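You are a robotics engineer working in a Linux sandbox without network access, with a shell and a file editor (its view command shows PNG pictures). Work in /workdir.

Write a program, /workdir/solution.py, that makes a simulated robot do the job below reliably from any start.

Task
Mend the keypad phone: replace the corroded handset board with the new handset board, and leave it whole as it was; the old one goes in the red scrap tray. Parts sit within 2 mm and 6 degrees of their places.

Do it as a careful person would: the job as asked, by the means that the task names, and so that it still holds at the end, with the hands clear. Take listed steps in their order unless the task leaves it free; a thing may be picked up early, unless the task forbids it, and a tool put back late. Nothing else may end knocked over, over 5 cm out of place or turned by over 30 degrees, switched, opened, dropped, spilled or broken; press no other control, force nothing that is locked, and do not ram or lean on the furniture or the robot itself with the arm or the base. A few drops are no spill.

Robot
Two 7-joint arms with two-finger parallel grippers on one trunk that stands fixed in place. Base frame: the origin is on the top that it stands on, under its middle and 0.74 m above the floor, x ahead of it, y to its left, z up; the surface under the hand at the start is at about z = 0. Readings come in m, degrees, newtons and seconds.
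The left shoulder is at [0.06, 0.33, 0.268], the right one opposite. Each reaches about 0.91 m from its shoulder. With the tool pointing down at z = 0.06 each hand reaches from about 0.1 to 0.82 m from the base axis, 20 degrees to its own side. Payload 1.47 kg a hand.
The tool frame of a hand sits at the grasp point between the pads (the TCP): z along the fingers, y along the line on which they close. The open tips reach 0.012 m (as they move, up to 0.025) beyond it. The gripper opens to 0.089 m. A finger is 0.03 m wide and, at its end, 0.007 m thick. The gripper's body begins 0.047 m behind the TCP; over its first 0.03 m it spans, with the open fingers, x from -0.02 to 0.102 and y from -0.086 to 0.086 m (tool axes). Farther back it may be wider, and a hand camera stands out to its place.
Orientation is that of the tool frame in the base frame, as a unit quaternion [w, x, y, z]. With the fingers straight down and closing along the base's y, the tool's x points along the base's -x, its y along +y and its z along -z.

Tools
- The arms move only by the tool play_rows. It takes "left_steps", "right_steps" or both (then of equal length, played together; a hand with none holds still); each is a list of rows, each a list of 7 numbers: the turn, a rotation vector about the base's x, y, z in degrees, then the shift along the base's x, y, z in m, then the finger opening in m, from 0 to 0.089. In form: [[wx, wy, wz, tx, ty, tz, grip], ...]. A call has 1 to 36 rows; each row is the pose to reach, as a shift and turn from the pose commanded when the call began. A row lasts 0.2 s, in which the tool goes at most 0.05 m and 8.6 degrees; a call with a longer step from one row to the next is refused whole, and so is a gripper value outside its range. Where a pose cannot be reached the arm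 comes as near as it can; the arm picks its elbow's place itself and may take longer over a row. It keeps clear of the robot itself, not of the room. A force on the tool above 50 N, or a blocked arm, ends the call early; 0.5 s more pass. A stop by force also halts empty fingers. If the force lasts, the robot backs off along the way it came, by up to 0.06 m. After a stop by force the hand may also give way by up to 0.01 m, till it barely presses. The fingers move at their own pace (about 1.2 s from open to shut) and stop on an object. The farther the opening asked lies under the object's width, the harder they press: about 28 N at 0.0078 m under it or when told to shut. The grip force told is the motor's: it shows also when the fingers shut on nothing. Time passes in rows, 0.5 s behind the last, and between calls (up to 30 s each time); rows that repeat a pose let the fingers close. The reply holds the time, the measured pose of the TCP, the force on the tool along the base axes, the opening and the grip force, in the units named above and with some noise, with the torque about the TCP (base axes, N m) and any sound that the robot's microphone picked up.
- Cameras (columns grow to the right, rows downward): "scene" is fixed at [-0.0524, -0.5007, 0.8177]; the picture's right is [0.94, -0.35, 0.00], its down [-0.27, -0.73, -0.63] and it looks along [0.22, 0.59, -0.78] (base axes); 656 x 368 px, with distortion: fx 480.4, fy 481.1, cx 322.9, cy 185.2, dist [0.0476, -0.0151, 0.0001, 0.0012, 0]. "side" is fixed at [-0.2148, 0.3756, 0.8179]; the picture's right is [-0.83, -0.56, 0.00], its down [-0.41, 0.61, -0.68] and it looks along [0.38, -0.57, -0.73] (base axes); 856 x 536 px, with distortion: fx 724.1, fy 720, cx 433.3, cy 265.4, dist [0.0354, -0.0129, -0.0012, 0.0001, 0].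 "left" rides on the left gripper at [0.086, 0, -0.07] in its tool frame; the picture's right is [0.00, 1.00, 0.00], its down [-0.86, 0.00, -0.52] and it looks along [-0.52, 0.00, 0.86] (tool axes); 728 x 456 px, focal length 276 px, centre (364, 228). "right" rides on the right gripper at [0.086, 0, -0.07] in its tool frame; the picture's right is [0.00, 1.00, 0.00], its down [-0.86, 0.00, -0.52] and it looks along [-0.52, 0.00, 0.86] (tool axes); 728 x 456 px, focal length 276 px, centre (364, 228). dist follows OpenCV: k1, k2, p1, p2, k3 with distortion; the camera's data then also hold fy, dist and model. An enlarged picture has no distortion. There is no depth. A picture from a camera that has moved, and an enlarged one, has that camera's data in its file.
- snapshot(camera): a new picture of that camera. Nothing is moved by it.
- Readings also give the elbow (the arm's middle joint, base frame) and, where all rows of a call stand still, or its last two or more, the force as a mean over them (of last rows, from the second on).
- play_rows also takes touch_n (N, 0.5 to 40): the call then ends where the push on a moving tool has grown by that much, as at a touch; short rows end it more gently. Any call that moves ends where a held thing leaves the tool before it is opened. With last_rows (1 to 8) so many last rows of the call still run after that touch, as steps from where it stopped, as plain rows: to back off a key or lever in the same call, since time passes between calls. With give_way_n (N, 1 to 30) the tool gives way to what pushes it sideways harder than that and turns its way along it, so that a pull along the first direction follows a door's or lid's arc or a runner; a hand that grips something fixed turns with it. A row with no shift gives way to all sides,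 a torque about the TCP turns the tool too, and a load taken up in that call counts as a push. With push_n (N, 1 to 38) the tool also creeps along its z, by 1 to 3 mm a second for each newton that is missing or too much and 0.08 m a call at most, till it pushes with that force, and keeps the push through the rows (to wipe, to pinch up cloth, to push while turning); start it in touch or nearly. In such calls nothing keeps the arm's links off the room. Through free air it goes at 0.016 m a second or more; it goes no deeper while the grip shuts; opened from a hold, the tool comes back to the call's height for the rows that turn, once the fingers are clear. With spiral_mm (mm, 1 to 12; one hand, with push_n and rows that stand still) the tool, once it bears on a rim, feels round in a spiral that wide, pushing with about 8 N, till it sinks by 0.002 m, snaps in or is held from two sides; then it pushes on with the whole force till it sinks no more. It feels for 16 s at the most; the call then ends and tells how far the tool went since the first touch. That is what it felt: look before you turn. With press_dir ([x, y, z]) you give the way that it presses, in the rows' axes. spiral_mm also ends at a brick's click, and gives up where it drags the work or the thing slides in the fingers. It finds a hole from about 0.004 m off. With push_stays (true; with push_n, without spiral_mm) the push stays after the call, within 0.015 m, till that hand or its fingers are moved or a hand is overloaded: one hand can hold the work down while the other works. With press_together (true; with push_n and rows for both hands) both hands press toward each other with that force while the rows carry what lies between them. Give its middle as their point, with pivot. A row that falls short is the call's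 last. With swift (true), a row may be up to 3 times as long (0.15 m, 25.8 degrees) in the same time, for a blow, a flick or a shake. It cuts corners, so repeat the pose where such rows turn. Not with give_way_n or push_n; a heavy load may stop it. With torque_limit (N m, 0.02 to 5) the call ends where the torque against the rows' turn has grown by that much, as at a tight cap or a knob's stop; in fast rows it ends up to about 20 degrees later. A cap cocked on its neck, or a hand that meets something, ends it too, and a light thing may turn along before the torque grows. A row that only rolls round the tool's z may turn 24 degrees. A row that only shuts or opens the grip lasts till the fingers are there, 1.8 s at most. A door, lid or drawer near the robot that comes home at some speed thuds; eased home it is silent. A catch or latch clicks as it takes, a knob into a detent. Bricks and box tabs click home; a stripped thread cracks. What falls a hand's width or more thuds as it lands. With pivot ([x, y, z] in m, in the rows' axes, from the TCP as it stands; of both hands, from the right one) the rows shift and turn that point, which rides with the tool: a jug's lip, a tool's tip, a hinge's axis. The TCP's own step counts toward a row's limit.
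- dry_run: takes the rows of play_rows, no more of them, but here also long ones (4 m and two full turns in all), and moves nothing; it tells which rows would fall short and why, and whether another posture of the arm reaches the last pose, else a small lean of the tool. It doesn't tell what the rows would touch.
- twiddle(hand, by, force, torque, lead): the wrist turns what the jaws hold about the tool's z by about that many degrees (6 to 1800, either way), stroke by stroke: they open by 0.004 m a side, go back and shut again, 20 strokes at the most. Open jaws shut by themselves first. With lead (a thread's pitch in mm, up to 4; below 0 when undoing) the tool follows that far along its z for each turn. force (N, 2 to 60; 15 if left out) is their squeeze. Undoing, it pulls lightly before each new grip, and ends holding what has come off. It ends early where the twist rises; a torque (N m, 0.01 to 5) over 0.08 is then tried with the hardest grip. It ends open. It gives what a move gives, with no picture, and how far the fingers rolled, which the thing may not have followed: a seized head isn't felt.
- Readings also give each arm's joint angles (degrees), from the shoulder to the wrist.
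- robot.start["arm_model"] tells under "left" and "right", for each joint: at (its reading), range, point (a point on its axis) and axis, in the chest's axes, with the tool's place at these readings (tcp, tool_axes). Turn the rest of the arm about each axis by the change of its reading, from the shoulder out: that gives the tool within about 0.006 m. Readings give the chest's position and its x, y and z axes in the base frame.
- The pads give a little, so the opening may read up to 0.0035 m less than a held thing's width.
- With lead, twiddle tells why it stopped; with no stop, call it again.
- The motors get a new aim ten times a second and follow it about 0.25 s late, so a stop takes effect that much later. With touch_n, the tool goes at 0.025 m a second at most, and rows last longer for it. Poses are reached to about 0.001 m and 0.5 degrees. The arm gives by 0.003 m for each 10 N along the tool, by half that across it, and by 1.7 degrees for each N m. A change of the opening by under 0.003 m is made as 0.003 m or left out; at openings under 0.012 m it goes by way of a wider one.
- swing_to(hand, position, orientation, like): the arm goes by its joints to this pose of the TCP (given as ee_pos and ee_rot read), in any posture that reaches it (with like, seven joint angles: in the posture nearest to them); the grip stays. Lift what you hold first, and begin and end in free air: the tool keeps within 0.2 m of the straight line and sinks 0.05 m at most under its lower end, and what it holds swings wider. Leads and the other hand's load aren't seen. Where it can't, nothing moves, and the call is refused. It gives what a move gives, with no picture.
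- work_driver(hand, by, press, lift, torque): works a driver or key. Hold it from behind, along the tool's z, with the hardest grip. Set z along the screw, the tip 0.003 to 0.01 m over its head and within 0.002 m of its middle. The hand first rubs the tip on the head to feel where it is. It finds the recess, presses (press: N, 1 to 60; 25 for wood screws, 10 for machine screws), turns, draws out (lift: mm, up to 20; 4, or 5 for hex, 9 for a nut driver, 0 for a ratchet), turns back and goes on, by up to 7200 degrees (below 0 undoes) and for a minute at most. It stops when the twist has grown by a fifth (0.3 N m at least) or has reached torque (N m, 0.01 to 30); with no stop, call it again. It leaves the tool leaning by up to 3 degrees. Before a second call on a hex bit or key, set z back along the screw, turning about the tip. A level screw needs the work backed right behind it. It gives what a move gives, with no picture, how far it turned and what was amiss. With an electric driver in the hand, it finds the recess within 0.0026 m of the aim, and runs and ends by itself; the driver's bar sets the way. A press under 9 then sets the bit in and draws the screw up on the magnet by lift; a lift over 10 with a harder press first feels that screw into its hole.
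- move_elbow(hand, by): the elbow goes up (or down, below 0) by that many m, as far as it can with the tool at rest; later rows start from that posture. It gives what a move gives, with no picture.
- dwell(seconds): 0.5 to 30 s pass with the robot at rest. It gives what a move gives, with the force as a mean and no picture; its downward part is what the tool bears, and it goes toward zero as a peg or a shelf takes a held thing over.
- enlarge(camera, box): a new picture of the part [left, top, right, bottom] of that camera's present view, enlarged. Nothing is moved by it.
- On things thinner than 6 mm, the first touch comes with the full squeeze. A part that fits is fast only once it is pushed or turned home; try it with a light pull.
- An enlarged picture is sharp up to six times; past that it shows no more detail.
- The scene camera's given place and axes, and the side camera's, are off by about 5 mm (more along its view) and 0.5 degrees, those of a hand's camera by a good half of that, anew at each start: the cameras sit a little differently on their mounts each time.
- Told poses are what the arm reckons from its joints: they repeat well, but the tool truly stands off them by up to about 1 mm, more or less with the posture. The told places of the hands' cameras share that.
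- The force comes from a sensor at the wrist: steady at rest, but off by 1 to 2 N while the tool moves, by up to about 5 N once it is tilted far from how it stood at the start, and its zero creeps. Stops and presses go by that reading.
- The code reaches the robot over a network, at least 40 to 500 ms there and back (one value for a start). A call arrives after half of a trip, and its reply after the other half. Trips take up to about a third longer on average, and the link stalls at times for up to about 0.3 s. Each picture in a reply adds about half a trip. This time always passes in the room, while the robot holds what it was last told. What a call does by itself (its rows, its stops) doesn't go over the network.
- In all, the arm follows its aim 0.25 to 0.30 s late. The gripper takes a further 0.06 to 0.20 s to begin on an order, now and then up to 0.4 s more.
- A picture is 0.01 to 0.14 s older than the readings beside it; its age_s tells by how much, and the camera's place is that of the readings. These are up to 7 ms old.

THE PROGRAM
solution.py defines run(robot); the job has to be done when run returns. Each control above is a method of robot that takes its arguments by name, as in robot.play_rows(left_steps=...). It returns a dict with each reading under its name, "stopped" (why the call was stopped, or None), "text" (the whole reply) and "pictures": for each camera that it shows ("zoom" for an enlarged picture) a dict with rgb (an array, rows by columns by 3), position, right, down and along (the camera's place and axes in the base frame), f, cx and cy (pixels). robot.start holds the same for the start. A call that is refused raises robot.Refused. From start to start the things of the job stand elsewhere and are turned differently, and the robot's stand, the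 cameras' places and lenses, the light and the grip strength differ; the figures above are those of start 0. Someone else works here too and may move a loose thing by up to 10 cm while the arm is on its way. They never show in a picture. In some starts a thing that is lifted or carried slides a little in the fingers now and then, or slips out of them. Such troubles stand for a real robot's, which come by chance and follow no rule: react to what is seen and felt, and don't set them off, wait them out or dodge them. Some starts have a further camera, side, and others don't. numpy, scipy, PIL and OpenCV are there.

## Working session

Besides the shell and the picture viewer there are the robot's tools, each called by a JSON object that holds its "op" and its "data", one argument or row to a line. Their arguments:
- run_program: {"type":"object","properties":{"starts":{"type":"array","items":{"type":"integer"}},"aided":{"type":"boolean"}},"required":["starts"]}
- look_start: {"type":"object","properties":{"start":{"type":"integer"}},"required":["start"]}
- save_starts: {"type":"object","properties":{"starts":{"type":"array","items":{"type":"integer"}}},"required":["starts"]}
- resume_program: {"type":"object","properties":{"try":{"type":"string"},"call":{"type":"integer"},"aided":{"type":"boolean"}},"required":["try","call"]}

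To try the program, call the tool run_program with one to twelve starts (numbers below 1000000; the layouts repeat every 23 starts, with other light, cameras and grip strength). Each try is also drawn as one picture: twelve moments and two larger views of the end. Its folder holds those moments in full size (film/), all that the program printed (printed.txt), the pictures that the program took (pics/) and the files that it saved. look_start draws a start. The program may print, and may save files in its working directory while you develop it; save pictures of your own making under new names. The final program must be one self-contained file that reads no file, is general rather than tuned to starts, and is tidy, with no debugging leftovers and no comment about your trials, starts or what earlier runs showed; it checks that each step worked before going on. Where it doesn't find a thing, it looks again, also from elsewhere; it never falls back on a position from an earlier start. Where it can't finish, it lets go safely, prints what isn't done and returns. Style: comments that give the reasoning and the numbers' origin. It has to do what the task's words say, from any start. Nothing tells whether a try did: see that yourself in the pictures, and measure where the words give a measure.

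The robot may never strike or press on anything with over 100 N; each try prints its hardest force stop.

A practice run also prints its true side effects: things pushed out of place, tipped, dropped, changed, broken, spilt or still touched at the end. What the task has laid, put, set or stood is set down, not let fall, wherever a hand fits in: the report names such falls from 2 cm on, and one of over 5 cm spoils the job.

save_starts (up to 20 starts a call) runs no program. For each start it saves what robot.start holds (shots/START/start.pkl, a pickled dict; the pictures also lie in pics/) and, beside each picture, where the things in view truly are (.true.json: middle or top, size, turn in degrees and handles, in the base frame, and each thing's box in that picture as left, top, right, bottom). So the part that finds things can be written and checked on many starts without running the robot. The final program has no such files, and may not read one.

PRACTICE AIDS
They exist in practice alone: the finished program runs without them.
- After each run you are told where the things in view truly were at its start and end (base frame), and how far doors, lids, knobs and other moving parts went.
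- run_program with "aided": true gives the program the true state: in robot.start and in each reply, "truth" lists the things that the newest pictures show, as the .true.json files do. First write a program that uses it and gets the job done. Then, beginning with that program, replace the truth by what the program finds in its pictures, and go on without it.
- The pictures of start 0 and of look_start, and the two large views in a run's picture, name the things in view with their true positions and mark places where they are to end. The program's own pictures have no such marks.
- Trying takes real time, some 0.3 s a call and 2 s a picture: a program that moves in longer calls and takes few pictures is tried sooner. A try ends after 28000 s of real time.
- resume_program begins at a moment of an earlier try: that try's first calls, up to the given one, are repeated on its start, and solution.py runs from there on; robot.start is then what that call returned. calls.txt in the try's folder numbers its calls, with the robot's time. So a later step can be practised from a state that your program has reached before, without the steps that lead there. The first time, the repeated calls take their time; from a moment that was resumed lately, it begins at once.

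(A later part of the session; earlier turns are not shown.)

```bash
cd /workdir; wc -l dev/p*.py; cat dev/mk.sh; cat dev/p3_things.py
```

```text
   86 dev/p1_geometry.py
  171 dev/p2_vision.py
  178 dev/p3_things.py
  387 dev/p4_hand.py
  170 dev/p5_task.py
  992 total
#!/bin/bash
cd /workdir/dev; cat p1_geometry.py p2_vision.py p3_things.py p4_hand.py p5_task.py "$@" > /workdir/solution.py; python3 -c "import ast;ast.parse(open('/workdir/solution.py').read())"
# --------------------------------------------------------------------------------- things
# Sizes are those of the parts themselves, measured on close pictures and with the jaws.

DOWN = pose(roll=180)  # the tool pointing down, its camera on the side of +x
PAD = 15               # half the width of a finger


def tip_reach(opening):
    """How far the fingertips stand beyond the TCP: they swing on links 55 mm long."""
    return np.sqrt(55 ** 2 - (opening / 2 - 9) ** 2) - 30.05


@dataclass(eq=False)
class Thing:
    """Something that stands on the mat."""
    name: str
    features: list
    grain: float          # step of the search for it, under half its telling features' size
    alike_ends: bool = False
    face: object = None   # the tint of most of its face, where others have a like outline

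    lean = 0.3            # by which a fit may doubt that it lies as guessed

    def __post_init__(self):
        self.probes = np.concatenate(self.features)

    def attitudes(self, guess):
        """The ways it may lie there. The tray's floor is 6 mm high and the rest's top 7 mm."""
        yield pose(*guess[:2, 3], 6.5, yaw=heading(guess))


@dataclass
class Grip:
    """A way to take a part. Its heights are those of the open fingers' lowest corner."""
    width: float         # of the part there
    play: float          # how much wider the jaws open to take it or let it go
    depth: float         # height over the part's underside to go down to
    limit: float         # greatest height that holds; the fingertips are rounded
    corner: float = PAD  # place of the lowest corner, from the part's middle
    pitch: float = 0     # lean of the fingers, which lifts their other corner
    turn: float = 0      # of the fingers about the part's z

    def tool(self, height):
        """The tool's pose in the part's frame."""
        return (pose(yaw=self.turn) @ pose(self.corner, 0, height, pitch=self.pitch) @ DOWN
                @ pose(-np.copysign(PAD, self.pitch), 0, -tip_reach(self.width + self.play)))


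@dataclass(eq=False)
class Part(Thing):
    grip: Grip = None   # the proper one, which fits into the phone
    spares: tuple = ()  # further grips of its own
    length: float = 0
    height: float = 0
    hover: float = 6    # height over its seat at which it clears its neighbours
    slack: tuple = (2, 1.2)  # how far aside of its seat and above it a touch means that it is in
    soft: bool = False
    lean = 3.0

    def attitudes(self, guess):
        """A part that has slid or fallen may lean any way; a fit makes up the rest."""
        yield guess
        for lean, way in product((4, 9, 18, 30, 42), np.radians(range(0, 360, 45))):
            yield guess @ pose(pitch=lean * np.cos(way), roll=lean * np.sin(way))

    def makeshifts(self):
        """Grips for a part that has fallen among other things, the squarest first.

        Most use just one corner of each finger, which finds room nearly anywhere.
        """
        yield from self.spares
        for turn in (0, 90, 30, -30, 60, -60):
            cos, sin = np.abs(pose(yaw=turn)[:2, 0])
            along = self.length * cos + self.grip.width * sin
            across = self.length * sin + self.grip.width * cos
            for share, pitch in product((0, 0.35, -0.35), (12, -12, 30, -30)):
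                if across < 80:
                    yield replace(self.grip, width=across, play=4.5, corner=share * along,
                                  pitch=pitch, turn=turn, limit=max(self.grip.limit, 0.8))


# The cover's sides are flush with the shell's, so the pads keep just above the joint. The
# keys stand 8 mm over that joint. Off the phone, the bar between its windows gives a hold, too.
COVER = Part("front cover", [
    patch(0, 0, 7, 114, 48, RED, wall=7),
    patch(23.5, 0, 7, 34.8, 32, -RED, wall=-1),
    patch(-27, 0, 7, 42, 34, -RED, wall=-1),
], grain=2, grip=Grip(48, 6, 2, 2.5), length=114, height=7, hover=11, slack=(2, 2.6),
    spares=[Grip(12, 8, 2, 4.5, turn=turn) for turn in (90, -90)])

# The keypad's base lies between fences, so it is taken by its keys, with the fingertips
# standing on the base's rim (37 mm wide, 3 mm high).
KEYPAD = Part("keypad", [
    patch(16.6, 11.3, 7, 6.4, 10, GREEN, wall=2),
    patch(16.6, -11.3, 7, 6.4, 10, RED, wall=2),
    *(patch(x, y, 7, 4.4, 2.9, DARK) for x in (8.2, -0.15, -8.6) for y in (0.1, -11.3)),
    patch(-17, 0.1, 7, 4.4, 2.9, DARK),
], grain=1.2, grip=Grip(32.8, 3.2, 2.4, 5), length=40.5, height=7, soft=True)

# The gap between the display's fences (1.5 mm high) is hardly wider than a finger: leaning
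# by 7 degrees puts one corner down in the gap and the other over the fence.
DISPLAY = Part("display", [
    patch(2.85, 0, 4, 34.5, 32.55, DARK),
    patch(-18.8, 0, 4, 5.1, 21.6, AMBER),
], grain=1.5, grip=Grip(36, 3.5, -0.2, 1.6, corner=10, pitch=7), length=43, height=4)

# In the phone, the fingertips stand on the capsule's fence. So a touch does not tell whether
# it is in, and it has to come down within its play of 0.6 mm.
CAPSULE = Part("receiver capsule", [
    patch(0, 0, 4, 6, 14, AMBER),
    *(patch(x, y, 4, 0.9, 0.9, DARK) for x in (-1.2, 1.2) for y in (-5, -3, -1, 1, 3, 5)),
], grain=0.45, alike_ends=True, grip=Grip(14, 6, 0.3, 2.6), length=6, height=4, slack=(0.6, 2.7),
    spares=[Grip(14, 6, 0.3, 2.6, corner=5 * way, pitch=12 * way) for way in (1, -1)])

# Overturned, it is taken with the corner on which the fingers then roll it. The leaning grips
# clear what lies beside it, but roll it less.
ROLLING = [Grip(14, 8, -3, 2.6, corner=-5.5, pitch=pitch, turn=turn)
           for pitch in (-1, -25) for turn in (0, 180)]

# A board is 1 mm thick and can be reached only through a notch in each side of the shell,
# 3.8 mm deep and just a finger wide: leaning by 12 degrees lets one corner in. On a bare top
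# its edges give no hold, but its fences do.
BOARD = dict(grip=Grip(42, 3.5, -2.3, -0.6, corner=11, pitch=12), length=108, height=2.5,
             slack=(2, 2.6))
OLD_BOARD = Part("corroded board", [
    patch(0, 0, 1, 108, 42, OLIVE, wall=1),
], grain=2, alike_ends=True, face=RED, **BOARD)
NEW_BOARD = Part("new board", [
    patch(0, 0, 1, 108, 42, GREEN, wall=1),
    patch(10.8, -1.05, 1, 8.64, 18.9, LIGHT),
    patch(25.92, 3.15, 1, 12.96, 14.7, -GREEN),
    *(patch(x, y, 1, 4.65, 4.65, LIGHT) for x in (-44, -36, -28, -20, -10) for y in (-12, 0, 12)),
], grain=2, face=-RED, **BOARD)

# The frames of the tray and of the rest lie on the surface that takes things.
TRAY = Thing("red scrap tray", [patch(0, 0, 21, 149, 84.4, RED, wall=20)], 4, alike_ends=True,
             face=SCARLET)
TRAY_END = Thing("tray's end", [TRAY.probes[TRAY.probes["at"][:, 0] > 15]], 4)  # past the fingers
REST = Thing("cream rest", [patch(0, 0, 0, 200, 160, AMBER, wall=5)], 4, alike_ends=True)

# Places on the rest, a finger's room apart and clear of its pedestals and of the left arm's foot.
PARKING = {COVER: pose(32, 53), KEYPAD: pose(-23, -6), DISPLAY: pose(64, -4), CAPSULE: pose(21, 0)}
PEDESTAL = pose(16, -39, 7, yaw=90)  # the middle one, where the hand has room to lie nearly flat

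# Where the parts lie under the cover, and where the cover lies over a board.
INSIDE = {CAPSULE: pose(49.05, 0, 1), DISPLAY: pose(20.9, 0, 1), KEYPAD: pose(-26.75, 0, 1)}
OVER_BOARD = pose(0.65)


def finger_edges(opening):
    """The outline of the fingers as the hand's camera sees it, in the tool's frame."""
    half, tip = opening / 2, tip_reach(opening)
    return np.concatenate([probes for s in (1, -1) for probes in (
        edge((16, s * (half + 7), tip - 4), (16, s * (half + 7), tip - 17), (0, s, 0), DARK, 7),
        edge((15, s * (half + 3), tip - 1), (15, s * (half + 6), tip - 1), (0.71, 0, 0.71), DARK, 7),
        edge((10, s * half, tip - 1), (-10, s * half, tip - 1), (0, -s, 0), DARK, 7),
        edge((-15, s * half, tip - 7), (-15, s * half, tip - 23), (0, -s, 0), DARK, 7))])


def bounds(probes, frame, margin):
    """The corners of a box round probes, with a margin on all sides."""
    low, high = probes["at"].min(0) - margin, probes["at"].max(0) + margin
    return carry(frame, [(x, y, z) for x in (low[0], high[0]) for y in (low[1], high[1])
                         for z in (low[2] + margin, high[2] - margin)])


def misfit(part, place, goal):
    """How far any point of a part lies aside of its goal, and how far above it."""
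    if part.alike_ends:
        place = facing(place, heading(goal))
    off = carry(place, part.probes["at"]) - carry(goal, part.probes["at"])
    return norm(off[:, :2], axis=1).max(), off[:, 2].max()


def lies_at(part, place, goal, aside, above):
    return bool(np.all(np.less(misfit(part, place, goal), (aside, above))))
```

```bash
cd /workdir; cat dev/p4_hand.py
```

```text
# ---------------------------------------------------------------------------------- a hand

MOUNT = pose(86.2, 0, -70.3, pitch=-31.13) @ pose(yaw=90)  # the camera in the tool's frame
MIDDLE = pose(245, 0, 0)  # of the mat that both hands reach, where a search begins
TRAVEL = 66     # TCP height at which fingers and load clear the keys, the highest thing at 34
SURVEY = 190    # TCP height from which one picture covers most of the mat
OVERHEAD = 350  # TCP height that clears the leaflet (265 mm), also where a swing sags
NARROW = 16     # opening at which the fingers' links stand upright, so a push does not spread them
ACROSS = [66, -20, 0, 145, 0, 55, 66]  # joint angles of either arm reaching across, elbow up
FITS = 0.65     # share of a thing's probes that have to agree; look-alikes stay below it
BODY = [(102, 0, -47), (0, 86, -47), (0, -86, -47)]  # where the gripper stands out the most


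def clear(tool):
    """A pose of the tool, raised if need be to the height for travelling."""
    return raised(tool, max(0, TRAVEL - tool[2, 3]))


class Hand:
    def __init__(self, robot, side, places):
        self.robot, self.side = robot, side
        self.places = places  # where each thing was last seen or let go; both hands share it
        self.outward = 1 if side == "left" else -1
        self.inward = -70 * self.outward  # the tool's heading in the middle of the wrist's range
        self.read(robot.start)
        self.opening = self.spread = 89  # as asked now, and as it was before the last grip
        self.lens = robot.start["pictures"][side]
        self.mount, self.mount_error, self.calibrated = MOUNT, np.eye(4), False
        self.held = self.hold = None  # the part in the jaws and its pose in the tool's frame

    # ---- moving

    def read(self, reply):
        w, x, y, z = reply[f"{self.side}_ee_rot"]
        self.tool = pose(*np.multiply(reply[f"{self.side}_ee_pos"], 1000))
        self.tool[:3, :3] = Rotation.from_quat([x, y, z, w]).as_matrix()
        self.width = 1000 * reply[f"{self.side}_grip_width"]
        self.squeeze = reply[f"{self.side}_finger_force"]
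        self.joints = reply[f"{self.side}_joint angles"]
        self.told = reply["text"]

    def play(self, poses, touch=None):
        """Pass through poses, a row each. Tells whether a touch ended it.

        Rows count from the last reading, so an error in one call never adds to the next.
        """
        rows = [[*turn_between(self.tool, p), *shift_between(self.tool, p) / 1000,
                 self.opening / 1000] for p in poses]
        options = {"touch_n": touch} if touch else {}
        reply = self.robot.play_rows(**{f"{self.side}_steps": np.array(rows).tolist()}, **options)
        self.read(reply)
        if self.held and not self.holds():
            raise Mishap(f"the {self.held.name} slipped out of the fingers")
        if reply["stopped"] and not touch:
            raise Mishap(f"the {self.side} hand was stopped: {reply['stopped']}")
        return bool(reply["stopped"])

    def move(self, *targets, stride=30.0, touch=None):
        """Go through poses in straight lines, resting a row at each so as to cut no corner."""
        poses = [self.tool]
        for target in targets:
            start = poses[-1]
            shift, turn = shift_between(start, target), turn_between(start, target)
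            count = int(max(norm(shift) / stride, norm(turn) / 7)) + 1
            poses += [moved(start, shift * k, turn * k) for k in np.arange(1, count + 1) / count]
            poses.append(target)
        for first in range(1, len(poses), 36):
            if self.play(poses[first:first + 36], touch):
                return True
            if not touch and norm(shift_between(self.tool, poses[first:first + 36][-1])) > 8:
                raise Mishap(f"the {self.side} hand cannot reach there")
        return False

    def creep(self, *targets):
        """Move slowly among the things on the mat, ready to stop at one."""
        if self.move(*targets, stride=4, touch=5):
            raise Mishap(f"something is in the {self.side} hand's way")

    def travel(self, target):
        """Go to a pose over the top of all things on the mat, and warily down among them."""
        if abs(self.joints[4]) > 70:  # a steep lean has flipped the wrist, which locks the arm
            self.enter()
        if norm(shift_between(self.tool, target)[:2]) > 3 or target[2, 3] > TRAVEL - 1:
            way = [clear(self.tool), clear(target)]
            # The wrist turns by 170 degrees to either side of its inward heading, not round.
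            inward = pose(*way[0][:3, 3], yaw=self.inward) @ DOWN
            if np.ptp([heading(inv(inward) @ tool) for tool in way]) > 170:
                way.insert(1, inward)
            self.move(*way, stride=25 if self.held else 35)
        if target[2, 3] < TRAVEL - 1:
            self.creep(target)

    def settle(self, target):
        """Come to within 0.35 mm and 0.3 degrees of a pose.

        The arm ignores steps under a millimetre and ends each longer one about half a
        millimetre off, so it hops aside and comes back until its reading is right. It makes
        up for half of the error only, since the other half is chance.
        """
        for n in range(10):
            shift, turn = shift_between(self.tool, target), turn_between(self.tool, target)
            if np.abs(shift[:2]).max() < 0.35 and abs(turn[2]) < 0.3 and abs(shift[2]) < 1:
                return
            aside = moved(target, (6 * np.cos(2.4 * n), 6 * np.sin(2.4 * n), 1.5), (0, 0, 2))
            self.creep(aside, moved(self.tool, shift / 2, turn / 2))

    def lower(self, target):
        """Go down toward a pose till a touch; short rows keep the overshoot under a newton."""
        return self.move(target, stride=0.6, touch=1.5)

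    def set_jaws(self, opening):
        self.opening = opening
        self.play([self.tool] * 3)

    def holds(self):
        return self.squeeze > 5 and self.width > 3  # jaws shut on nothing squeeze, too

    def swing(self, target):
        """Rise, and go by the joints to a pose up there, in the posture for reaching across."""
        self.move(raised(self.tool, max(0, OVERHEAD - self.tool[2, 3])), stride=40)
        x, y, z, w = Rotation.from_matrix(target[:3, :3]).as_quat().tolist()
        self.read(self.robot.swing_to(hand=self.side, position=(target[:3, 3] / 1000).tolist(),
                                      orientation=[w, x, y, z], like=ACROSS))
        if norm(shift_between(self.tool, target)) > 8:
            raise Stuck(f"the {self.side} arm was stopped on its way")

    def park(self):
        """Go out to the arm's own side, where the other arm has the whole mat."""
        self.swing(pose(330, 520 * self.outward, OVERHEAD, yaw=90 * self.outward) @ DOWN)

    def enter(self):
        self.swing(pose(230, 0, OVERHEAD) @ DOWN)

    # ---- looking

    def view(self, points=None):
        """A picture enlarged round points in space, or else the camera's whole view."""
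        size = np.array(self.lens["rgb"].shape[1::-1])
        middle, share = size / 2, 1
        if points is not None:
            local = carry(inv(self.tool @ self.mount @ self.mount_error), points)
            pixels = self.lens["f"] * local[:, :2] / np.maximum(local[:, 2:], 1)
            share = np.clip((np.ptp(pixels, axis=0) / size).max(), 1 / 6, 1)  # sharp to six times
            middle = (pixels.min(0) + pixels.max(0)) / 2 + (self.lens["cx"], self.lens["cy"])
        corner = np.clip(middle - share * size / 2, 0, (1 - share) * size)
        box = np.rint([*corner, *corner + share * size]).astype(int).tolist()
        view = View(self.robot.enlarge(camera=self.side, box=box)["pictures"]["zoom"],
                    self.mount_error)
        self.tool = view.told @ inv(self.mount)
        return view

    def vantages(self, near):
        """Poses for a wide look round a place, clear of the arms' feet and the leaflet."""
        for x, y in ((-10, 0), (-80, -110), (-80, 110), (50, -110), (50, 110)):
            yield pose(np.clip(near[0, 3] + x, 150, 280), np.clip(near[1, 3] + y, -210, 210),
                       SURVEY) @ DOWN

    def overlook(self, vantage):
        self.opening = NARROW  # so that the fingers hide little
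        self.travel(vantage)

    def calibrate(self):
        """Find how the camera really sits on its mount, from where it sees the fingers."""
        self.opening = 50  # all of both fingers' outline shows
        for vantage in self.vantages(MIDDLE):
            self.travel(vantage)
            self.set_jaws(self.opening)
            probes, tool = finger_edges(self.width), self.tool
            view = self.view(bounds(probes, tool, 8))
            # The mount is off by up to about 6 mm, but by only 0.3 degrees.
            seen, quality = max((view.fit(probes, tool @ pose(z=z), 3.4, lean=0.3, swing=0.3)
                                 for z in (-4, 0, 4)), key=itemgetter(1))
            if quality > 0.85:
                self.mount = inv(tool) @ view.told
                self.mount_error = inv(view.told) @ tool @ inv(seen) @ view.told
                self.calibrated = True
                return
        raise Stuck(f"the {self.side} camera does not show its fingers clearly")

    def look(self, thing, guess, span=10, swing=15, expected=True):
        """The thing's pose, if it shows near a guess from where the hand is now.

        Fingers and glare may hide half of it, so less will do just where it is expected.
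        """
        probes = thing.probes.copy()
        if thing is self.held and thing.soft and self.width < thing.grip.width:
            probes["at"][:, 1] *= self.width / thing.grip.width  # else it would seem farther off
        view = self.view(bounds(probes, guess, span + 3))
        fits = []
        fit = partial(view.fit, probes, grain=thing.grain, lean=thing.lean)
        for frame in thing.attitudes(guess):
            fits += map(fit, [frame, *view.candidates(probes, frame, span, swing, thing.grain, 3)])
            seen, quality = max(fits, key=itemgetter(1))
            if quality > FITS + 0.1:
                break
            fits.append(fit(seen))
        if thing.face is not None and view.share(probes, seen, thing.face) < 0.5:
            return None
        expected = expected and misfit(thing, seen, guess)[0] < 2.5 and tilt(inv(guess) @ seen) < 5
        return seen if quality >= (0.4 if expected else FITS) else None

    def inspect(self, thing, guess):
        """Go over a thing and measure it from there."""
        for _ in range(2):
            if isinstance(thing, Part):
                self.opening = thing.grip.width + thing.grip.play
                self.travel(clear(level(guess) @ thing.grip.tool(thing.height + 8)))
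            else:
                self.overlook(next(self.vantages(guess)))
            seen = self.look(thing, guess)
            if seen is None or norm(shift_between(guess, seen)) < 5:
                break
            guess = seen
        return seen

    def sightings(self, thing):
        """Likely poses of a thing: its last place, then what shows in wide views round it."""
        if thing in self.places:
            yield self.places[thing]
        grain = max(thing.grain, 1.4)  # a pixel of the wide view is about 1.2 mm
        for vantage in self.vantages(self.places.get(thing, MIDDLE)):
            self.overlook(vantage)
            view = self.view()
            # Things lie on the mat or a rest (2 to 14 mm high) or on the phone (26 mm).
            starts = [start for height in (7, 22) for start in view.candidates(
                thing.probes, pose(*vantage[:2, 3], height), 220, 180, grain, 6)]
            fits = [view.fit(thing.probes, start, grain) for start in starts]
            for guess, quality in sorted(fits, key=itemgetter(1), reverse=True)[:4]:
                if quality > 0.4:
                    self.overlook(next(self.vantages(guess)))
                    seen = self.look(thing, guess, span=25, swing=180, expected=False)
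                    if seen is not None:
                        yield facing(seen, self.inward * 2 / 3) if thing.alike_ends else seen

    def find(self, thing):
        """A thing's pose as it is now. The hand ends over it."""
        for guess in self.sightings(thing):
            seen = self.inspect(thing, guess)
            if seen is not None:
                self.places[thing] = seen if isinstance(thing, Part) else level(seen)
                return self.places[thing]
        raise Stuck(f"the {thing.name} is nowhere to be seen")

    def black_spots(self, near, span):
        frame = pose(*near[:2, 3], 10)
        corners = carry(frame, list(product((-span, span), (-span, span), [0])))
        return self.view(corners).black_spots(frame, span)

    def overturned_at(self, guess):
        """Where the capsule shows a black side, if it does so near a guess.

        It is seen from straight above, so that its unknown height does not matter.
        """
        self.overlook(pose(*guess[:2, 3], 110, self.inward) @ DOWN @ pose(-MOUNT[0, 3]))
        return next(iter(self.black_spots(guess, 25)), None)

    def find_overturned(self, near):
        for vantage in self.vantages(near):
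            self.overlook(vantage)
            for guess in self.black_spots(near, 110):  # short of the vice's black knob
                spot = self.overturned_at(guess)
                if spot is not None:
                    return spot
        return None

    # ---- handling

    def measure_hold(self):
        """See where the held part sits in the fingers now, as it may slide. Tells if it shows."""
        seen = self.look(self.held, self.tool @ self.hold, swing=35)
        if seen is not None:
            self.hold = inv(self.tool) @ seen
        return seen is not None

    def clasp(self, part, place, grip):
        """Bring the fingers down on both sides of a part and shut them."""
        over, target = (place @ grip.tool(height) for height in (part.height + 3, grip.depth))
        self.opening = self.spread = grip.width + grip.play
        self.travel(over)
        self.settle(over)
        touched = self.lower(target)
        if touched and grip.depth + place[:3, 2] @ shift_between(target, self.tool) > grip.limit:
            raise Mishap(f"the fingers do not get down round the {part.name}")
        seen = self.look(part, place)
        if seen is None or misfit(part, seen, place)[0] > 2:
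            raise Mishap(f"the {part.name} does not show between the fingers")
        self.squeeze_on(part, grip)

    def squeeze_on(self, part, grip):
        self.set_jaws(max(grip.width - 8, 0))  # the full grip
        widths = np.array([grip.width, part.grip.width, part.length])  # a part may turn square
        if not self.holds() or np.abs(self.width - widths).min() > 3:
            raise Mishap(f"the jaws shut to {self.width:.1f} mm, not on the {part.name}")

    def pick(self, part, grips):
        """Take a part that has just been found by the first grip that holds, and lift it clear."""
        found = place = self.places[part]
        for grip in grips:
            if misfit(part, place, level(place))[1] < 1.5:  # so little that the jaws right it
                place = level(place)
            if carry(place @ grip.tool(0), BODY)[:, 2].min() < 30:  # it could strike the phone
                continue
            try:
                self.clasp(part, place, grip)
                break
            except Mishap as mishap:
                print(f"Trying another grip: {mishap}.")
                self.release()
                place = self.inspect(part, place)
                if place is None or not lies_at(part, place, found, 3, 3):
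                    raise Mishap(f"the {part.name} has moved") from mishap
        else:
            raise Stuck(f"no grip takes the {part.name}")
        self.held, self.hold = part, inv(self.tool) @ place
        if self.move(raised(self.tool, 6), stride=1, touch=20):
            raise Mishap(f"the {part.name} does not come free")
        lifted = clear(self.tool)
        self.move(lifted, clear(level(lifted @ self.hold) @ inv(self.hold)), stride=10)
        self.measure_hold()

    def bring_over(self, goal):
        self.travel(clear(goal @ inv(self.hold)))
        self.measure_hold()

    def touch_down(self, goal):
        """Lower the held part onto whatever surface lies at a place, by feel."""
        self.travel(raised(goal, 12) @ inv(self.hold))
        if not self.lower(raised(self.tool, -20)):
            raise Mishap(f"there is nothing under the {self.held.name} to put it on")

    def seat(self, goal):
        """Bring the held part over its seat, line it up and lower it in."""
        part, over = self.held, raised(goal, self.held.hover)
        self.bring_over(goal)
        for _ in range(4):
            self.travel(over @ inv(self.hold))
            self.settle(over @ inv(self.hold))
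            if not self.measure_hold() or misfit(part, self.tool @ self.hold, over)[0] > 0.7:
                continue
            self.lower(raised(goal, -2) @ inv(self.hold))
            if lies_at(part, self.tool @ self.hold, goal, *part.slack):
                return
            self.move(raised(self.tool, part.hover), stride=2)
            self.measure_hold()
        raise Mishap(f"the {part.name} does not go into its seat")

    def roll(self, spot, grip, stand):
        """Take the capsule at whatever height it lies, and tip it over on a stand."""
        high, low = (pose(*spot[:2, 3], z, heading(spot)) @ grip.tool(0) for z in (36, grip.depth))
        self.opening = self.spread = grip.width + grip.play
        self.travel(high)
        if not self.lower(low):
            raise Mishap(f"the fingers do not get down round the {CAPSULE.name}")
        self.squeeze_on(CAPSULE, grip)
        self.held, self.hold = CAPSULE, inv(grip.tool(0)) @ pose(yaw=grip.turn)
        self.travel(clear(stand @ inv(self.hold)))
        # A block of 6 by 4 mm topples from 56 degrees on.
        self.touch_down(stand @ pose(pitch=-66 - grip.pitch))
        self.release()
        self.places[CAPSULE] = stand

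    def release(self):
        """Open just enough to free the part, and rise."""
        if self.held:
            self.places[self.held], self.held = self.tool @ self.hold, None
        self.set_jaws(self.spread)
        self.move(raised(self.tool, 8), clear(raised(self.tool, 8)), stride=4)

    def let_go(self):
        """After a mishap: set down what is still held, open and rise."""
        if self.held and self.holds():
            with suppress(Mishap):
                self.lower(raised(self.tool, 20 - self.tool[2, 3]))
        self.release()

    def press(self, spot, force):
        """Push with the fingertips on a spot. Tells whether something was heard to snap."""
        self.opening = NARROW
        self.travel(raised(spot, 4) @ DOWN @ pose(z=-tip_reach(self.opening)))
        if not self.lower(raised(self.tool, -7)):
            raise Mishap("there is nothing there to press on")
        give = 0.7 * force  # arm and vice give by about 0.5 mm a newton
        self.move(raised(self.tool, -give), stride=give / 30, touch=force)
        snapped = "heard" in self.told
        self.play([raised(self.tool, share * (give + 5)) for share in (0.3, 0.6, 1, 1)])
        return snapped
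```

```bash
cd /workdir; cat dev/p5_task.py
```

```text
# --------------------------------------------------------------------------------- the job
# Each step first looks whether its aim is reached, and acts if not. It is repeated until the
# look says so: that checks each action, and mends what has slipped or been moved meanwhile.

TRIES = 10   # of one step
UPRIGHT = 4  # a capsule on its side that faces the camera seems face up, but leaning by 8 or more


class Repair:
    def __init__(self, robot):
        self.places, self.seats = {}, {}
        self.left, self.right = (Hand(robot, side, self.places) for side in ("left", "right"))
        self.hand = None  # the one at work
        self.rolling = cycle(ROLLING)  # so that each new try takes another

    def steps(self):
        """What is to be done, by which hand, and how."""
        return [
            *((f"take off the {part.name}", self.right, partial(self.lay_aside, part))
              for part in (COVER, KEYPAD, DISPLAY, CAPSULE)),
            ("scrap the corroded board", self.left, self.scrap),
            ("fit the new board", self.left, partial(self.fit, NEW_BOARD)),
            *((f"put back the {part.name}", self.right, partial(self.fit, part))
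              for part in (CAPSULE, DISPLAY, KEYPAD)),
            ("click the front cover on", self.right, self.close),
        ]

    def change_to(self, hand):
        """Only one arm has room over the mat."""
        if hand is not self.hand:
            for idle in [self.hand] if self.hand else [self.left, self.right]:
                idle.park()
            self.hand = hand
            hand.enter()
        if not hand.calibrated:
            hand.calibrate()

    def persist(self, step):
        for _ in range(TRIES):
            try:
                if step():
                    return
            except Mishap as mishap:
                print(f"Trying again: {mishap}.")
                self.hand.let_go()
        raise Stuck("several tries did not do it")

    def find(self, part):
        """Find a part. A capsule that has slipped and overturned is first rolled face up."""
        if part is CAPSULE:
            with suppress(Stuck):
                if tilt(self.hand.find(part)) < UPRIGHT:
                    return self.places[part]
            self.persist(self.roll_capsule)
        return self.hand.find(part)

    def roll_capsule(self):
        hand, last = self.hand, self.places[CAPSULE]
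        seen = hand.inspect(CAPSULE, last)
        if seen is not None and tilt(seen) < UPRIGHT:
            return True
        stand = hand.find(REST) @ PEDESTAL
        spot = hand.find_overturned(last) if seen is None else hand.overturned_at(seen)
        if spot is None:
            return True
        free = norm(shift_between(spot, stand)) < 15
        hand.roll(facing(spot, heading(stand)), ROLLING[0] if free else next(self.rolling), stand)
        return False

    def find_seat(self, part, likely, doubt):
        """Find a part that is to come off. If it is still in place, that shows its seat best."""
        self.places.setdefault(part, likely)
        place = facing(self.find(part), heading(likely))
        self.seats.setdefault(part, place if lies_at(part, place, likely, doubt, doubt) else likely)

    def take(self, part):
        """Pick up a part that has just been found; among the fences only its own grip is safe."""
        seated = lies_at(part, self.places[part], self.seats[part], 1.5, 1.6)
        self.hand.pick(part, [part.grip] * TRIES if seated else [part.grip, *part.makeshifts()])

    def lay_aside(self, part):
        hand = self.hand
        goal = hand.find(REST) @ PARKING[part]
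        if part is COVER:
            self.seats.setdefault(COVER, hand.find(COVER))
        else:
            self.find_seat(part, self.seats[COVER] @ INSIDE[part], 1.2)
        if lies_at(part, self.places[part], goal, 10, 12) and tilt(self.places[part]) < 5:
            return True
        self.take(part)
        hand.bring_over(goal)
        hand.touch_down(goal)
        hand.release()
        return False

    def scrap(self):
        hand = self.hand
        tray = hand.find(TRAY)
        self.find_seat(OLD_BOARD, self.seats[COVER], 6)  # the two arms may differ by 3 mm
        self.seats[NEW_BOARD] = self.seats[OLD_BOARD]
        # Outside the tray it would be over 60 mm aside, and on its rim 21 mm above.
        if lies_at(OLD_BOARD, self.places[OLD_BOARD], tray, 40, 15):
            return True
        self.take(OLD_BOARD)
        hand.bring_over(tray)
        tray = hand.look(TRAY_END, tray, expected=False)
        if tray is not None:
            hand.touch_down(level(tray))
            tray = hand.look(TRAY_END, tray, expected=False)
        if tray is None:
            # The search needs a free view, and the phone is where the board is easiest to take.
            print("The tray has been moved; the board waits in the phone.")
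            hand.seat(self.seats[OLD_BOARD])
        hand.release()
        return False

    def put_in(self, part):
        self.take(part)
        self.hand.seat(self.seats[part])
        self.hand.release()

    def fit(self, part):
        if lies_at(part, self.find(part), self.seats[part], 1.5, 1):  # a fence is 1.5 high
            return True
        if part in INSIDE:
            # The board has some play in the shell, and its fences go with it.
            board = self.hand.inspect(NEW_BOARD, self.places[NEW_BOARD])
            if board is not None:  # else parts hide too much of it
                seat = level(board) @ OVER_BOARD @ INSIDE[part]
                self.seats[part] = raised(seat, shift_between(seat, self.seats[part])[2])
            self.hand.find(part)
        self.put_in(part)
        return False

    def close(self):
        """Lay the cover on, where it stands 1.3 mm high on its catches, and press it home."""
        hand, seat = self.hand, self.seats[COVER]
        place = hand.find(COVER)
        if lies_at(COVER, place, seat, 1.5, 2.4):
            for force in (24, 30, 36):
                # The fingers bear on the bar between the windows, ahead of the keys.
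                snapped = hand.press(place @ pose(12, 0, COVER.height), force)
                place = hand.find(COVER)
                if lies_at(COVER, place, seat, 1.5, 0.9 if snapped else 0.5):
                    return True
        if norm(shift_between(place, seat)) < 80:
            # It lies askew, or something under it is amiss.
            self.persist(partial(self.lay_aside, COVER))
        for part in INSIDE:  # a last look at what it will hide
            self.persist(partial(self.fit, part))
        hand.find(COVER)
        self.put_in(COVER)
        return False


def run(robot):
    repair = Repair(robot)
    steps = repair.steps()
    try:
        while steps:
            _, hand, step = steps[0]
            repair.change_to(hand)
            repair.persist(step)
            steps.pop(0)
    except (Stuck, Mishap, robot.Refused) as trouble:
        print(f"Stopped: {trouble}. Not done: {'; '.join(step[0] for step in steps)}.")
    if repair.hand:
        with suppress(Mishap, robot.Refused):
            repair.hand.let_go()
            repair.hand.park()
```

```bash
cd /workdir; cat dev/p1_geometry.py dev/p2_vision.py; cat dev/dbg.py; cat dev/drop.py
```

```text
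"""Mend the keypad phone: put the new handset board in place of the corroded one.

The phone is a stack in a vice: shell, board, then receiver capsule, display and keypad in
fences on the board, and the front cover, which pulls off and clicks on (see the leaflet).
The right hand lays the upper parts out on the cream rest, the left hand changes the boards,
and the right hand builds the stack up again. Each hand works across the middle, since it
cannot point down close to its own shoulder.

The fences leave less than a millimetre of play, so every part is measured with the hand's
camera before it is gripped, while it is held, and after it is laid; heights are felt.

Lengths are in mm and angles in degrees; poses are 4 x 4 matrices. A thing's frame lies in
the middle of its underside, with x toward the phone's earpiece and z up.
"""
from contextlib import suppress
from dataclasses import dataclass, replace
from functools import partial
from itertools import cycle, product
from operator import itemgetter

import cv2
import numpy as np
from numpy.linalg import inv, norm
from scipy.spatial.transform import Rotation


class Mishap(Exception):
    """A step did not work, but a new look and a new grip may mend it."""


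class Stuck(Exception):
    """The job cannot go on."""


# ---------------------------------------------------------------------------------- poses

def pose(x=0.0, y=0.0, z=0.0, yaw=0.0, pitch=0.0, roll=0.0):
    matrix = np.eye(4)
    matrix[:3, :3] = Rotation.from_euler("ZYX", [yaw, pitch, roll], degrees=True).as_matrix()
    matrix[:3, 3] = x, y, z
    return matrix


def carry(frame, points):
    """Points given in a frame, in the axes that the frame itself is given in."""
    return np.asarray(points, float) @ frame[:3, :3].T + frame[:3, 3]


def shift_between(start, end):
    return end[:3, 3] - start[:3, 3]


def turn_between(start, end):
    """The rotation vector, about the base's axes, that leads from one pose to another."""
    return Rotation.from_matrix(end[:3, :3] @ start[:3, :3].T).as_rotvec(degrees=True)


def moved(frame, shift=(0, 0, 0), turn=(0, 0, 0)):
    """A pose shifted along the base's axes and turned about them on its own origin."""
    result = frame.copy()
    result[:3, :3] = Rotation.from_rotvec(turn, degrees=True).as_matrix() @ frame[:3, :3]
    result[:3, 3] += shift
    return result


def raised(frame, height):
    return moved(frame, (0, 0, height))


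def heading(frame):
    return np.degrees(np.arctan2(frame[1, 0], frame[0, 0]))


def tilt(frame):
    return np.degrees(np.arccos(np.clip(frame[2, 2], -1, 1)))


def level(frame):
    return pose(*frame[:3, 3], yaw=heading(frame))


def facing(frame, yaw):
    """Of the two poses of a thing that is alike at both ends, the one nearer to a heading."""
    return frame if np.cos(np.radians(heading(frame) - yaw)) >= 0 else frame @ pose(yaw=180)


# --------------------------------------------------------------------------------- seeing
# A thing is known by its edges. Each probe is a short piece of an edge whose inner side has
# more of some tint than its outer side; that holds in any light and under any colour cast.

LIGHT = np.array([1, 1, 1]) / 3
DARK = -LIGHT
RED = np.array([1, -1, 0])
SCARLET = np.array([1, -1.3, 0])  # cream has none of this
GREEN = np.array([-0.5, 1, -0.5])
AMBER = np.array([1, 0, -1])
OLIVE = np.array([-0.3, 2, -1.3])

PROBE = np.dtype([("at", float, 3), ("along", float, 3), ("out", float, 3),
                  ("tint", float, 3), ("size", float), ("wall", float)])


def edge(start, end, out, tint, size, wall=0.0):
    """Probes about every 4 mm along an edge of a feature that is `size` across.

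    `wall` is the height of a side of the same tint below the edge (below 0 in a window).
    """
    start, end = np.array(start, float), np.array(end, float)
    count = int(np.clip(norm(end - start) / 4, 1, 10))
    step = (end - start) / count
    return np.array([(start + (i + 0.5) * step, 0.35 * step, out, tint, size, wall)
                     for i in range(count)], PROBE)


def patch(x, y, z, length, width, tint, wall=0.0):
    """Probes round a level rectangle, but for its corners, which may be rounded."""
    middle, size = np.array([x, y, z]), min(length, width)
    sides = []
    for axis, depth, span in (((1, 0, 0), length, width), ((0, 1, 0), width, length)):
        half = np.cross((0, 0, 1), axis) * (span / 2 - size / 10)
        for out in (np.array(axis), -np.array(axis)):
            centre = middle + out * depth / 2
            sides.append(edge(centre - half, centre + half, out, tint, size, wall))
    return np.concatenate(sides)


class View:
    """An enlarged picture (these have no distortion) and the pose of its camera."""

    def __init__(self, picture, mount_error):
        self.rgb = cv2.GaussianBlur(picture["rgb"].astype(np.float32), (0, 0), 0.8)
        self.focal = picture["f"]
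        self.centre = np.array([picture["cx"], picture["cy"]]) - 0.5  # to pixel indices
        self.told = pose(*np.multiply(picture["position"], 1000))
        axes = np.transpose([picture["right"], picture["down"], picture["along"]])
        self.told[:3, :3] = Rotation.from_matrix(axes).as_matrix()
        self.camera = self.told @ mount_error

    def colours(self, points):
        """The colours seen at points in space; NaN outside the picture."""
        local = carry(inv(self.camera), points)
        pixels = self.centre + self.focal * local[..., :2] / np.maximum(local[..., 2:], 1)
        rows = pixels.reshape(-1, points.shape[-2], 2).astype(np.float32)
        return cv2.remap(self.rgb, rows, None, cv2.INTER_LINEAR,
                         borderValue=(np.nan,) * 3).reshape(points.shape)

    def pixel(self, frame):
        """The size of a pixel at that place."""
        return norm(shift_between(self.camera, frame)) / self.focal

    def share(self, probes, frame, tint):
        """How much of the area within an outline has some of a tint."""
        rings = np.sqrt(np.linspace((0.05, 0.05, 1), (0.8, 0.8, 1), 10))
        return np.mean(self.colours(carry(frame, probes["at"] * rings[:, None])) @ tint > 0)

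    def plan(self, frame, ticks, height=0):
        """The picture laid flat on a plane, its rows along the frame's x and its columns along y."""
        grid = np.stack(np.broadcast_arrays(ticks[:, None], ticks, height), -1)
        return cv2.GaussianBlur(self.colours(carry(frame, grid)), (0, 0), 0.6)

    def black_spots(self, frame, span):
        """Poses of black spots of the capsule's size within `span` of a frame, nearest first."""
        cell = 0.5
        light = self.plan(frame, np.arange(-span, span, cell)).max(-1)
        black = np.uint8(light < 0.6 * np.nanmedian(light))  # it has a third of the mat's light
        black = cv2.morphologyEx(black, cv2.MORPH_OPEN, np.ones((4, 4)))  # less thin shadows
        spots = []
        for outline in cv2.findContours(black, cv2.RETR_LIST, cv2.CHAIN_APPROX_NONE)[0]:
            (y, x), (a, b), angle = cv2.minAreaRect(np.float32(outline * cell - span))
            if 3 < min(a, b) < 9 and 11 < max(a, b) < 18 and np.hypot(x, y) < span:
                spots.append(pose(x, y, 0, yaw=90 * (a < b) - angle))
        return [frame @ spot for spot in sorted(spots, key=lambda spot: norm(spot[:2, 3]))]

    def candidates(self, probes, frame, span, swing, grain, count):
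        """The likeliest poses within `span` and `swing` of a frame, in that frame's plane.

        The picture is laid flat on the plane and the probes are slid and turned over it,
        in steps that move none of them by more than `grain`.
        """
        probes = probes[probes["size"] >= 2 * grain]
        cell = grain / 1.5
        radius = norm(probes["at"][:, :2], axis=1).max()
        reach, margin = int(span / cell) + 1, int((radius + grain) / cell) + 2
        ticks = np.arange(-reach - margin, reach + margin + 1) * cell
        plan = self.plan(frame, ticks, probes["at"][:, 2].max())
        tints, which = np.unique(probes["tint"], axis=0, return_inverse=True)
        layers = [plan @ tint.astype(np.float32) for tint in tints]
        side = 2 * reach + 1
        found = []
        for yaw in np.linspace(-swing, swing, 2 * int(np.radians(swing) * radius / grain) + 3):
            inner, outer = (carry(pose(yaw=yaw), probes["at"] + way * grain * probes["out"])
                            for way in (-1, 1))
            corners = np.rint(np.hstack([inner[:, :2], outer[:, :2]]) / cell).astype(int) + margin
            score = np.zeros((side, side), np.float32)
            for k, (a, b, c, d) in zip(which.ravel(), corners):
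                step = layers[k][a:a + side, b:b + side] - layers[k][c:c + side, d:d + side]
                step = np.fmax(step, 0) ** 2
                score += step / (step + 20 ** 2)  # so that no one glaring edge outvotes the rest
            score = cv2.GaussianBlur(score, (0, 0), 1)
            rows, columns = np.nonzero(score == cv2.dilate(score, np.ones((9, 9), np.uint8)))
            for n in np.argsort(-score[rows, columns])[:count]:
                found.append((score[rows[n], columns[n]],
                              (rows[n] - reach) * cell, (columns[n] - reach) * cell, yaw))
        picked = []
        for _, x, y, yaw in sorted(found, reverse=True):
            if len(picked) < count and all(
                    np.hypot(x - u, y - v) > 4 * grain or np.cos(np.radians(yaw - w)) < 0.8
                    for u, v, w in picked):
                picked.append((x, y, yaw))
        return [frame @ pose(x, y, 0, yaw) for x, y, yaw in picked]

    def edge_offsets(self, probes, frame, reach):
        """How far out from each probe, within `reach`, its edge shows, and whether it does."""
        # Where a wall faces the camera, the outline runs along its foot.
        eye = carry(inv(frame), self.camera[:3, 3])
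        in_sight = np.sum((eye - probes["at"]) * probes["out"], 1) * probes["wall"] > 0
        at = carry(frame, probes["at"] - np.outer(in_sight * np.abs(probes["wall"]), (0, 0, 1)))
        along, out = probes["along"] @ frame[:3, :3].T, probes["out"] @ frame[:3, :3].T
        gap = max(reach / 4, 1.5 * self.pixel(frame))
        offsets = np.linspace(-reach, reach, 33)
        lines = at[:, None] + np.linspace(-1, 1, 7)[:, None] * along[:, None]
        inner, outer = (
            self.colours(lines[:, :, None] + (offsets + way * gap)[:, None] * out[:, None, None])
            for way in (-1, 1))
        steps = np.nan_to_num(np.einsum("psc,pc->ps", (inner - outer).mean(1), probes["tint"]))
        peak, where = steps.max(1), steps.argmax(1)
        weight = np.fmax(steps - 0.7 * peak[:, None], 0)
        weight *= np.abs(offsets - offsets[where, None]) < 2 * gap
        shows = (peak > 8) & (where > 0) & (where < 32)  # 8 levels is well over the grain
        return at, along, out, weight @ offsets / (weight.sum(1) + 1e-9), shows

    def fit(self, probes, guess, grain, lean=3.0, swing=10.0):
        """The pose that lays the probes on their edges, and the share of them that agree.

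        Each edge and the camera span a plane in which its probe has to lie. The search for
        edges narrows round by round, stray ones lose their weight, and what the picture
        leaves open stays near the guess (by 20 mm, `lean` and `swing`).
        """
        frame, finest = guess, max(0.4, grain / 5, 2 * self.pixel(guess))
        for reach in (*np.geomspace(1.5 * grain, finest, 5), finest):
            used = probes[probes["size"] >= min(4 / 3 * reach, probes["size"].max())]
            at, along, out, offset, shows = self.edge_offsets(used, frame, reach)
            normal = np.cross(at + offset[:, None] * out - self.camera[:3, 3], along)
            normal /= norm(normal, axis=1, keepdims=True)
            effect = np.hstack([normal, np.radians(np.cross(at - frame[:3, 3], normal))])
            error = offset * np.sum(normal * out, 1)
            prior = np.diag((reach / 4 / np.array([20, 20, 20, lean, lean, swing])) ** 2)
            back = np.r_[shift_between(frame, guess), turn_between(frame, guess)]
            change = np.zeros(6)
            for scale in np.array([1, 0.5, 0.25, 0.25, 0.25]) * reach:
                weighted = effect.T * shows / (1 + ((effect @ change - error) / scale) ** 2)
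                change = np.linalg.solve(weighted @ effect + prior,
                                         weighted @ error + prior @ back)
            frame = moved(frame, change[:3], change[3:])
        return frame, np.mean(shows & (np.abs(effect @ change - error) < reach / 2))



# ======================= development only
import pickle, traceback
_log = open("log.txt", "w"); _n = [0]; _clock = [0]
def log(*a): _log.write(" ".join(str(x) for x in a) + "\n"); _log.flush()
def un(T):
    if T is None: return "None"
    a = Rotation.from_matrix(T[:3, :3]).as_euler("ZYX", degrees=True)
    return "(%.2f %.2f %.2f|%.2f %.2f %.2f)" % (*T[:3, 3], *a)
def _fmt(a):
    if isinstance(a, Grip): return "G(t%d c%.0f p%d w%.0f)" % (a.turn, a.corner, a.pitch, a.width)
    return a.name if isinstance(a, Thing) else un(a) if isinstance(a, np.ndarray) and a.shape == (4, 4) else ("%.2f" % a if isinstance(a, float) else str(a))
_print = print
def print(*a): _print(*a); log("PRINT", *a)
_read = Hand.read
def read(self, reply):
    _read(self, reply); _clock[0] = reply["clock"]; s = self.side
    _n[0] += reply is not self.robot.start
    extra = [l for l in reply["text"].split("\n") if not l.startswith(("left_", "right_", "clock", "chest", "stopped")) and "joints allow" not in l and l.strip()]
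    self.F = reply[s + "_contact_force"]; self.J = reply[s + "_joint angles"]
    log("      #%d t%.0f" % (_n[0], reply["clock"]), s[0], un(self.tool @ DOWN), "F", self.F, "w%.1f" % self.width, self.squeeze, (reply.get("stopped") or "")[:90], *(extra if reply is not self.robot.start else []), "J", np.rint(self.J).astype(int).tolist())
Hand.read = read
_init = View.__init__
def init(self, picture, e):
    _init(self, picture, e); _n[0] += 1; self.n = _n[0]; self.best = []; View.last = self
    name = "v%03d" % _n[0]
    cv2.imwrite(name + ".jpg", picture["rgb"][:, :, ::-1], [1, 95])
    pickle.dump(({k: v for k, v in picture.items() if k != "rgb"}, e), open(name + ".pkl", "wb"))
View.__init__ = init
_fit = View.fit
def fit(self, *a, **k):
    r = _fit(self, *a, **k); self.best.append(round(float(r[1]), 2)); return r
View.fit = fit
def _wrap(name):
    f = getattr(Hand, name)
    def g(self, *a, **k):
        if name not in ("look", "measure_hold"): log("  " if name in ("settle", "lower", "inspect") else "", ">", name, *map(_fmt, a), k or "")
        r = f(self, *a, **k)
        if name == "look": log("    look v%03d" % View.last.n, a[0].name, un(r), "q", max(View.last.best), len(View.last.best))
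        if name == "measure_hold": log("    grip", un(inv(self.hold) @ DOWN))
        if name == "calibrate": log("    cal v%03d" % View.last.n, un(self.mount_error), un(self.mount), View.last.best)
        if name == "overturned_at": log("    spot v%03d" % View.last.n, un(r))
        if name == "swing": log("    J", self.J)
        return r
    setattr(Hand, name, g)
for _name in "look measure_hold calibrate find clasp seat touch_down bring_over release settle lower let_go swing press roll overturned_at".split(): _wrap(_name)
_misfit = misfit
def misfit(*a):
    r = _misfit(*a); log("    misfit %.2f %.2f" % r); return r
_run = run
def run(robot):
    try: _run(robot)
    except Exception: log(traceback.format_exc()); _print(traceback.format_exc()[-400:])
    log("END", _clock[0])

# ======================= development only: let parts go in mid-carry, to see how they land
import os, time
_rng = [None]; _drops = {}; _shot = [0]
_bring = Hand.bring_over
def bring_over(self, goal):
    part = self.held
    target = clear(goal @ inv(self.hold))
    dist = norm(shift_between(self.tool, target))
    key = part, goal[1, 3] > 100
    if dist > 40 and _drops.get(key, 0) < NDROP and part in PARTS:
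        _drops[key] = _drops.get(key, 0) + 1
        start = self.tool; shift, turn = shift_between(start, target), turn_between(start, target)
        count = int(max(dist / 25, norm(turn) / 7)) + 1
        k = _rng[0].integers(0, max(1, int(count * 0.7)))
        ph = _rng[0].uniform(0, 1)
        rows = [[*(turn * min(1, (i + ph) / count)), *(shift * min(1, (i + ph) / count) / 1000), (self.width + 12 if i >= k else self.opening) / 1000] for i in range(min(count, k + 5))]
        self.read(self.robot.play_rows(**{f"{self.side}_steps": np.array(rows).tolist()}))
        at = moved(start, shift * min(1, (k + 1) / count))
        self.held = None; self.opening = 89
        log("DROP", part.name, un(at))
        back = self.tool
        self.travel(pose(np.clip(at[0, 3] - 10, 150, 280), at[1, 3], 140) @ DOWN)
        v = self.view(carry(pose(*at[:2, 3], 10), [(x, y, 0) for x in (-60, 60) for y in (-70, 70)]))
        _shot[0] += 1
        cv2.imwrite("drop%02d_%s.jpg" % (_shot[0], part.name.split()[-1]), v.rgb[:, :, ::-1].astype(np.uint8))
        self.travel(back)
        self.places[part] = self.tool @ self.hold
        raise Mishap(f"the {part.name} was let go on purpose")
    return _bring(self, goal)
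Hand.bring_over = bring_over
def run(robot):
    _rng[0] = np.random.default_rng(int(robot.start["pictures"]["scene"]["rgb"].sum()) % 100000)
    repair = Repair(robot)
    for name, hand, step in repair.steps()[:NSTEP]:
        try:
            repair.change_to(hand); repair.persist(step); log("RESULT ok", name)
        except (Stuck, Mishap, robot.Refused) as t:
            print("RESULT FAIL", name, t)
            try: repair.hand.let_go()
            except Exception: pass
            break
        except Exception:
            log(traceback.format_exc()); _print(traceback.format_exc()[-400:]); break
    log("END", _clock[0])
NDROP, NSTEP, PARTS = 2, 1, [COVER]
_print = lambda *a: None
import builtins
def print(*a):
    log("PRINT", *a)
    if "RESULT" in a[0]: builtins.print(*a)
```

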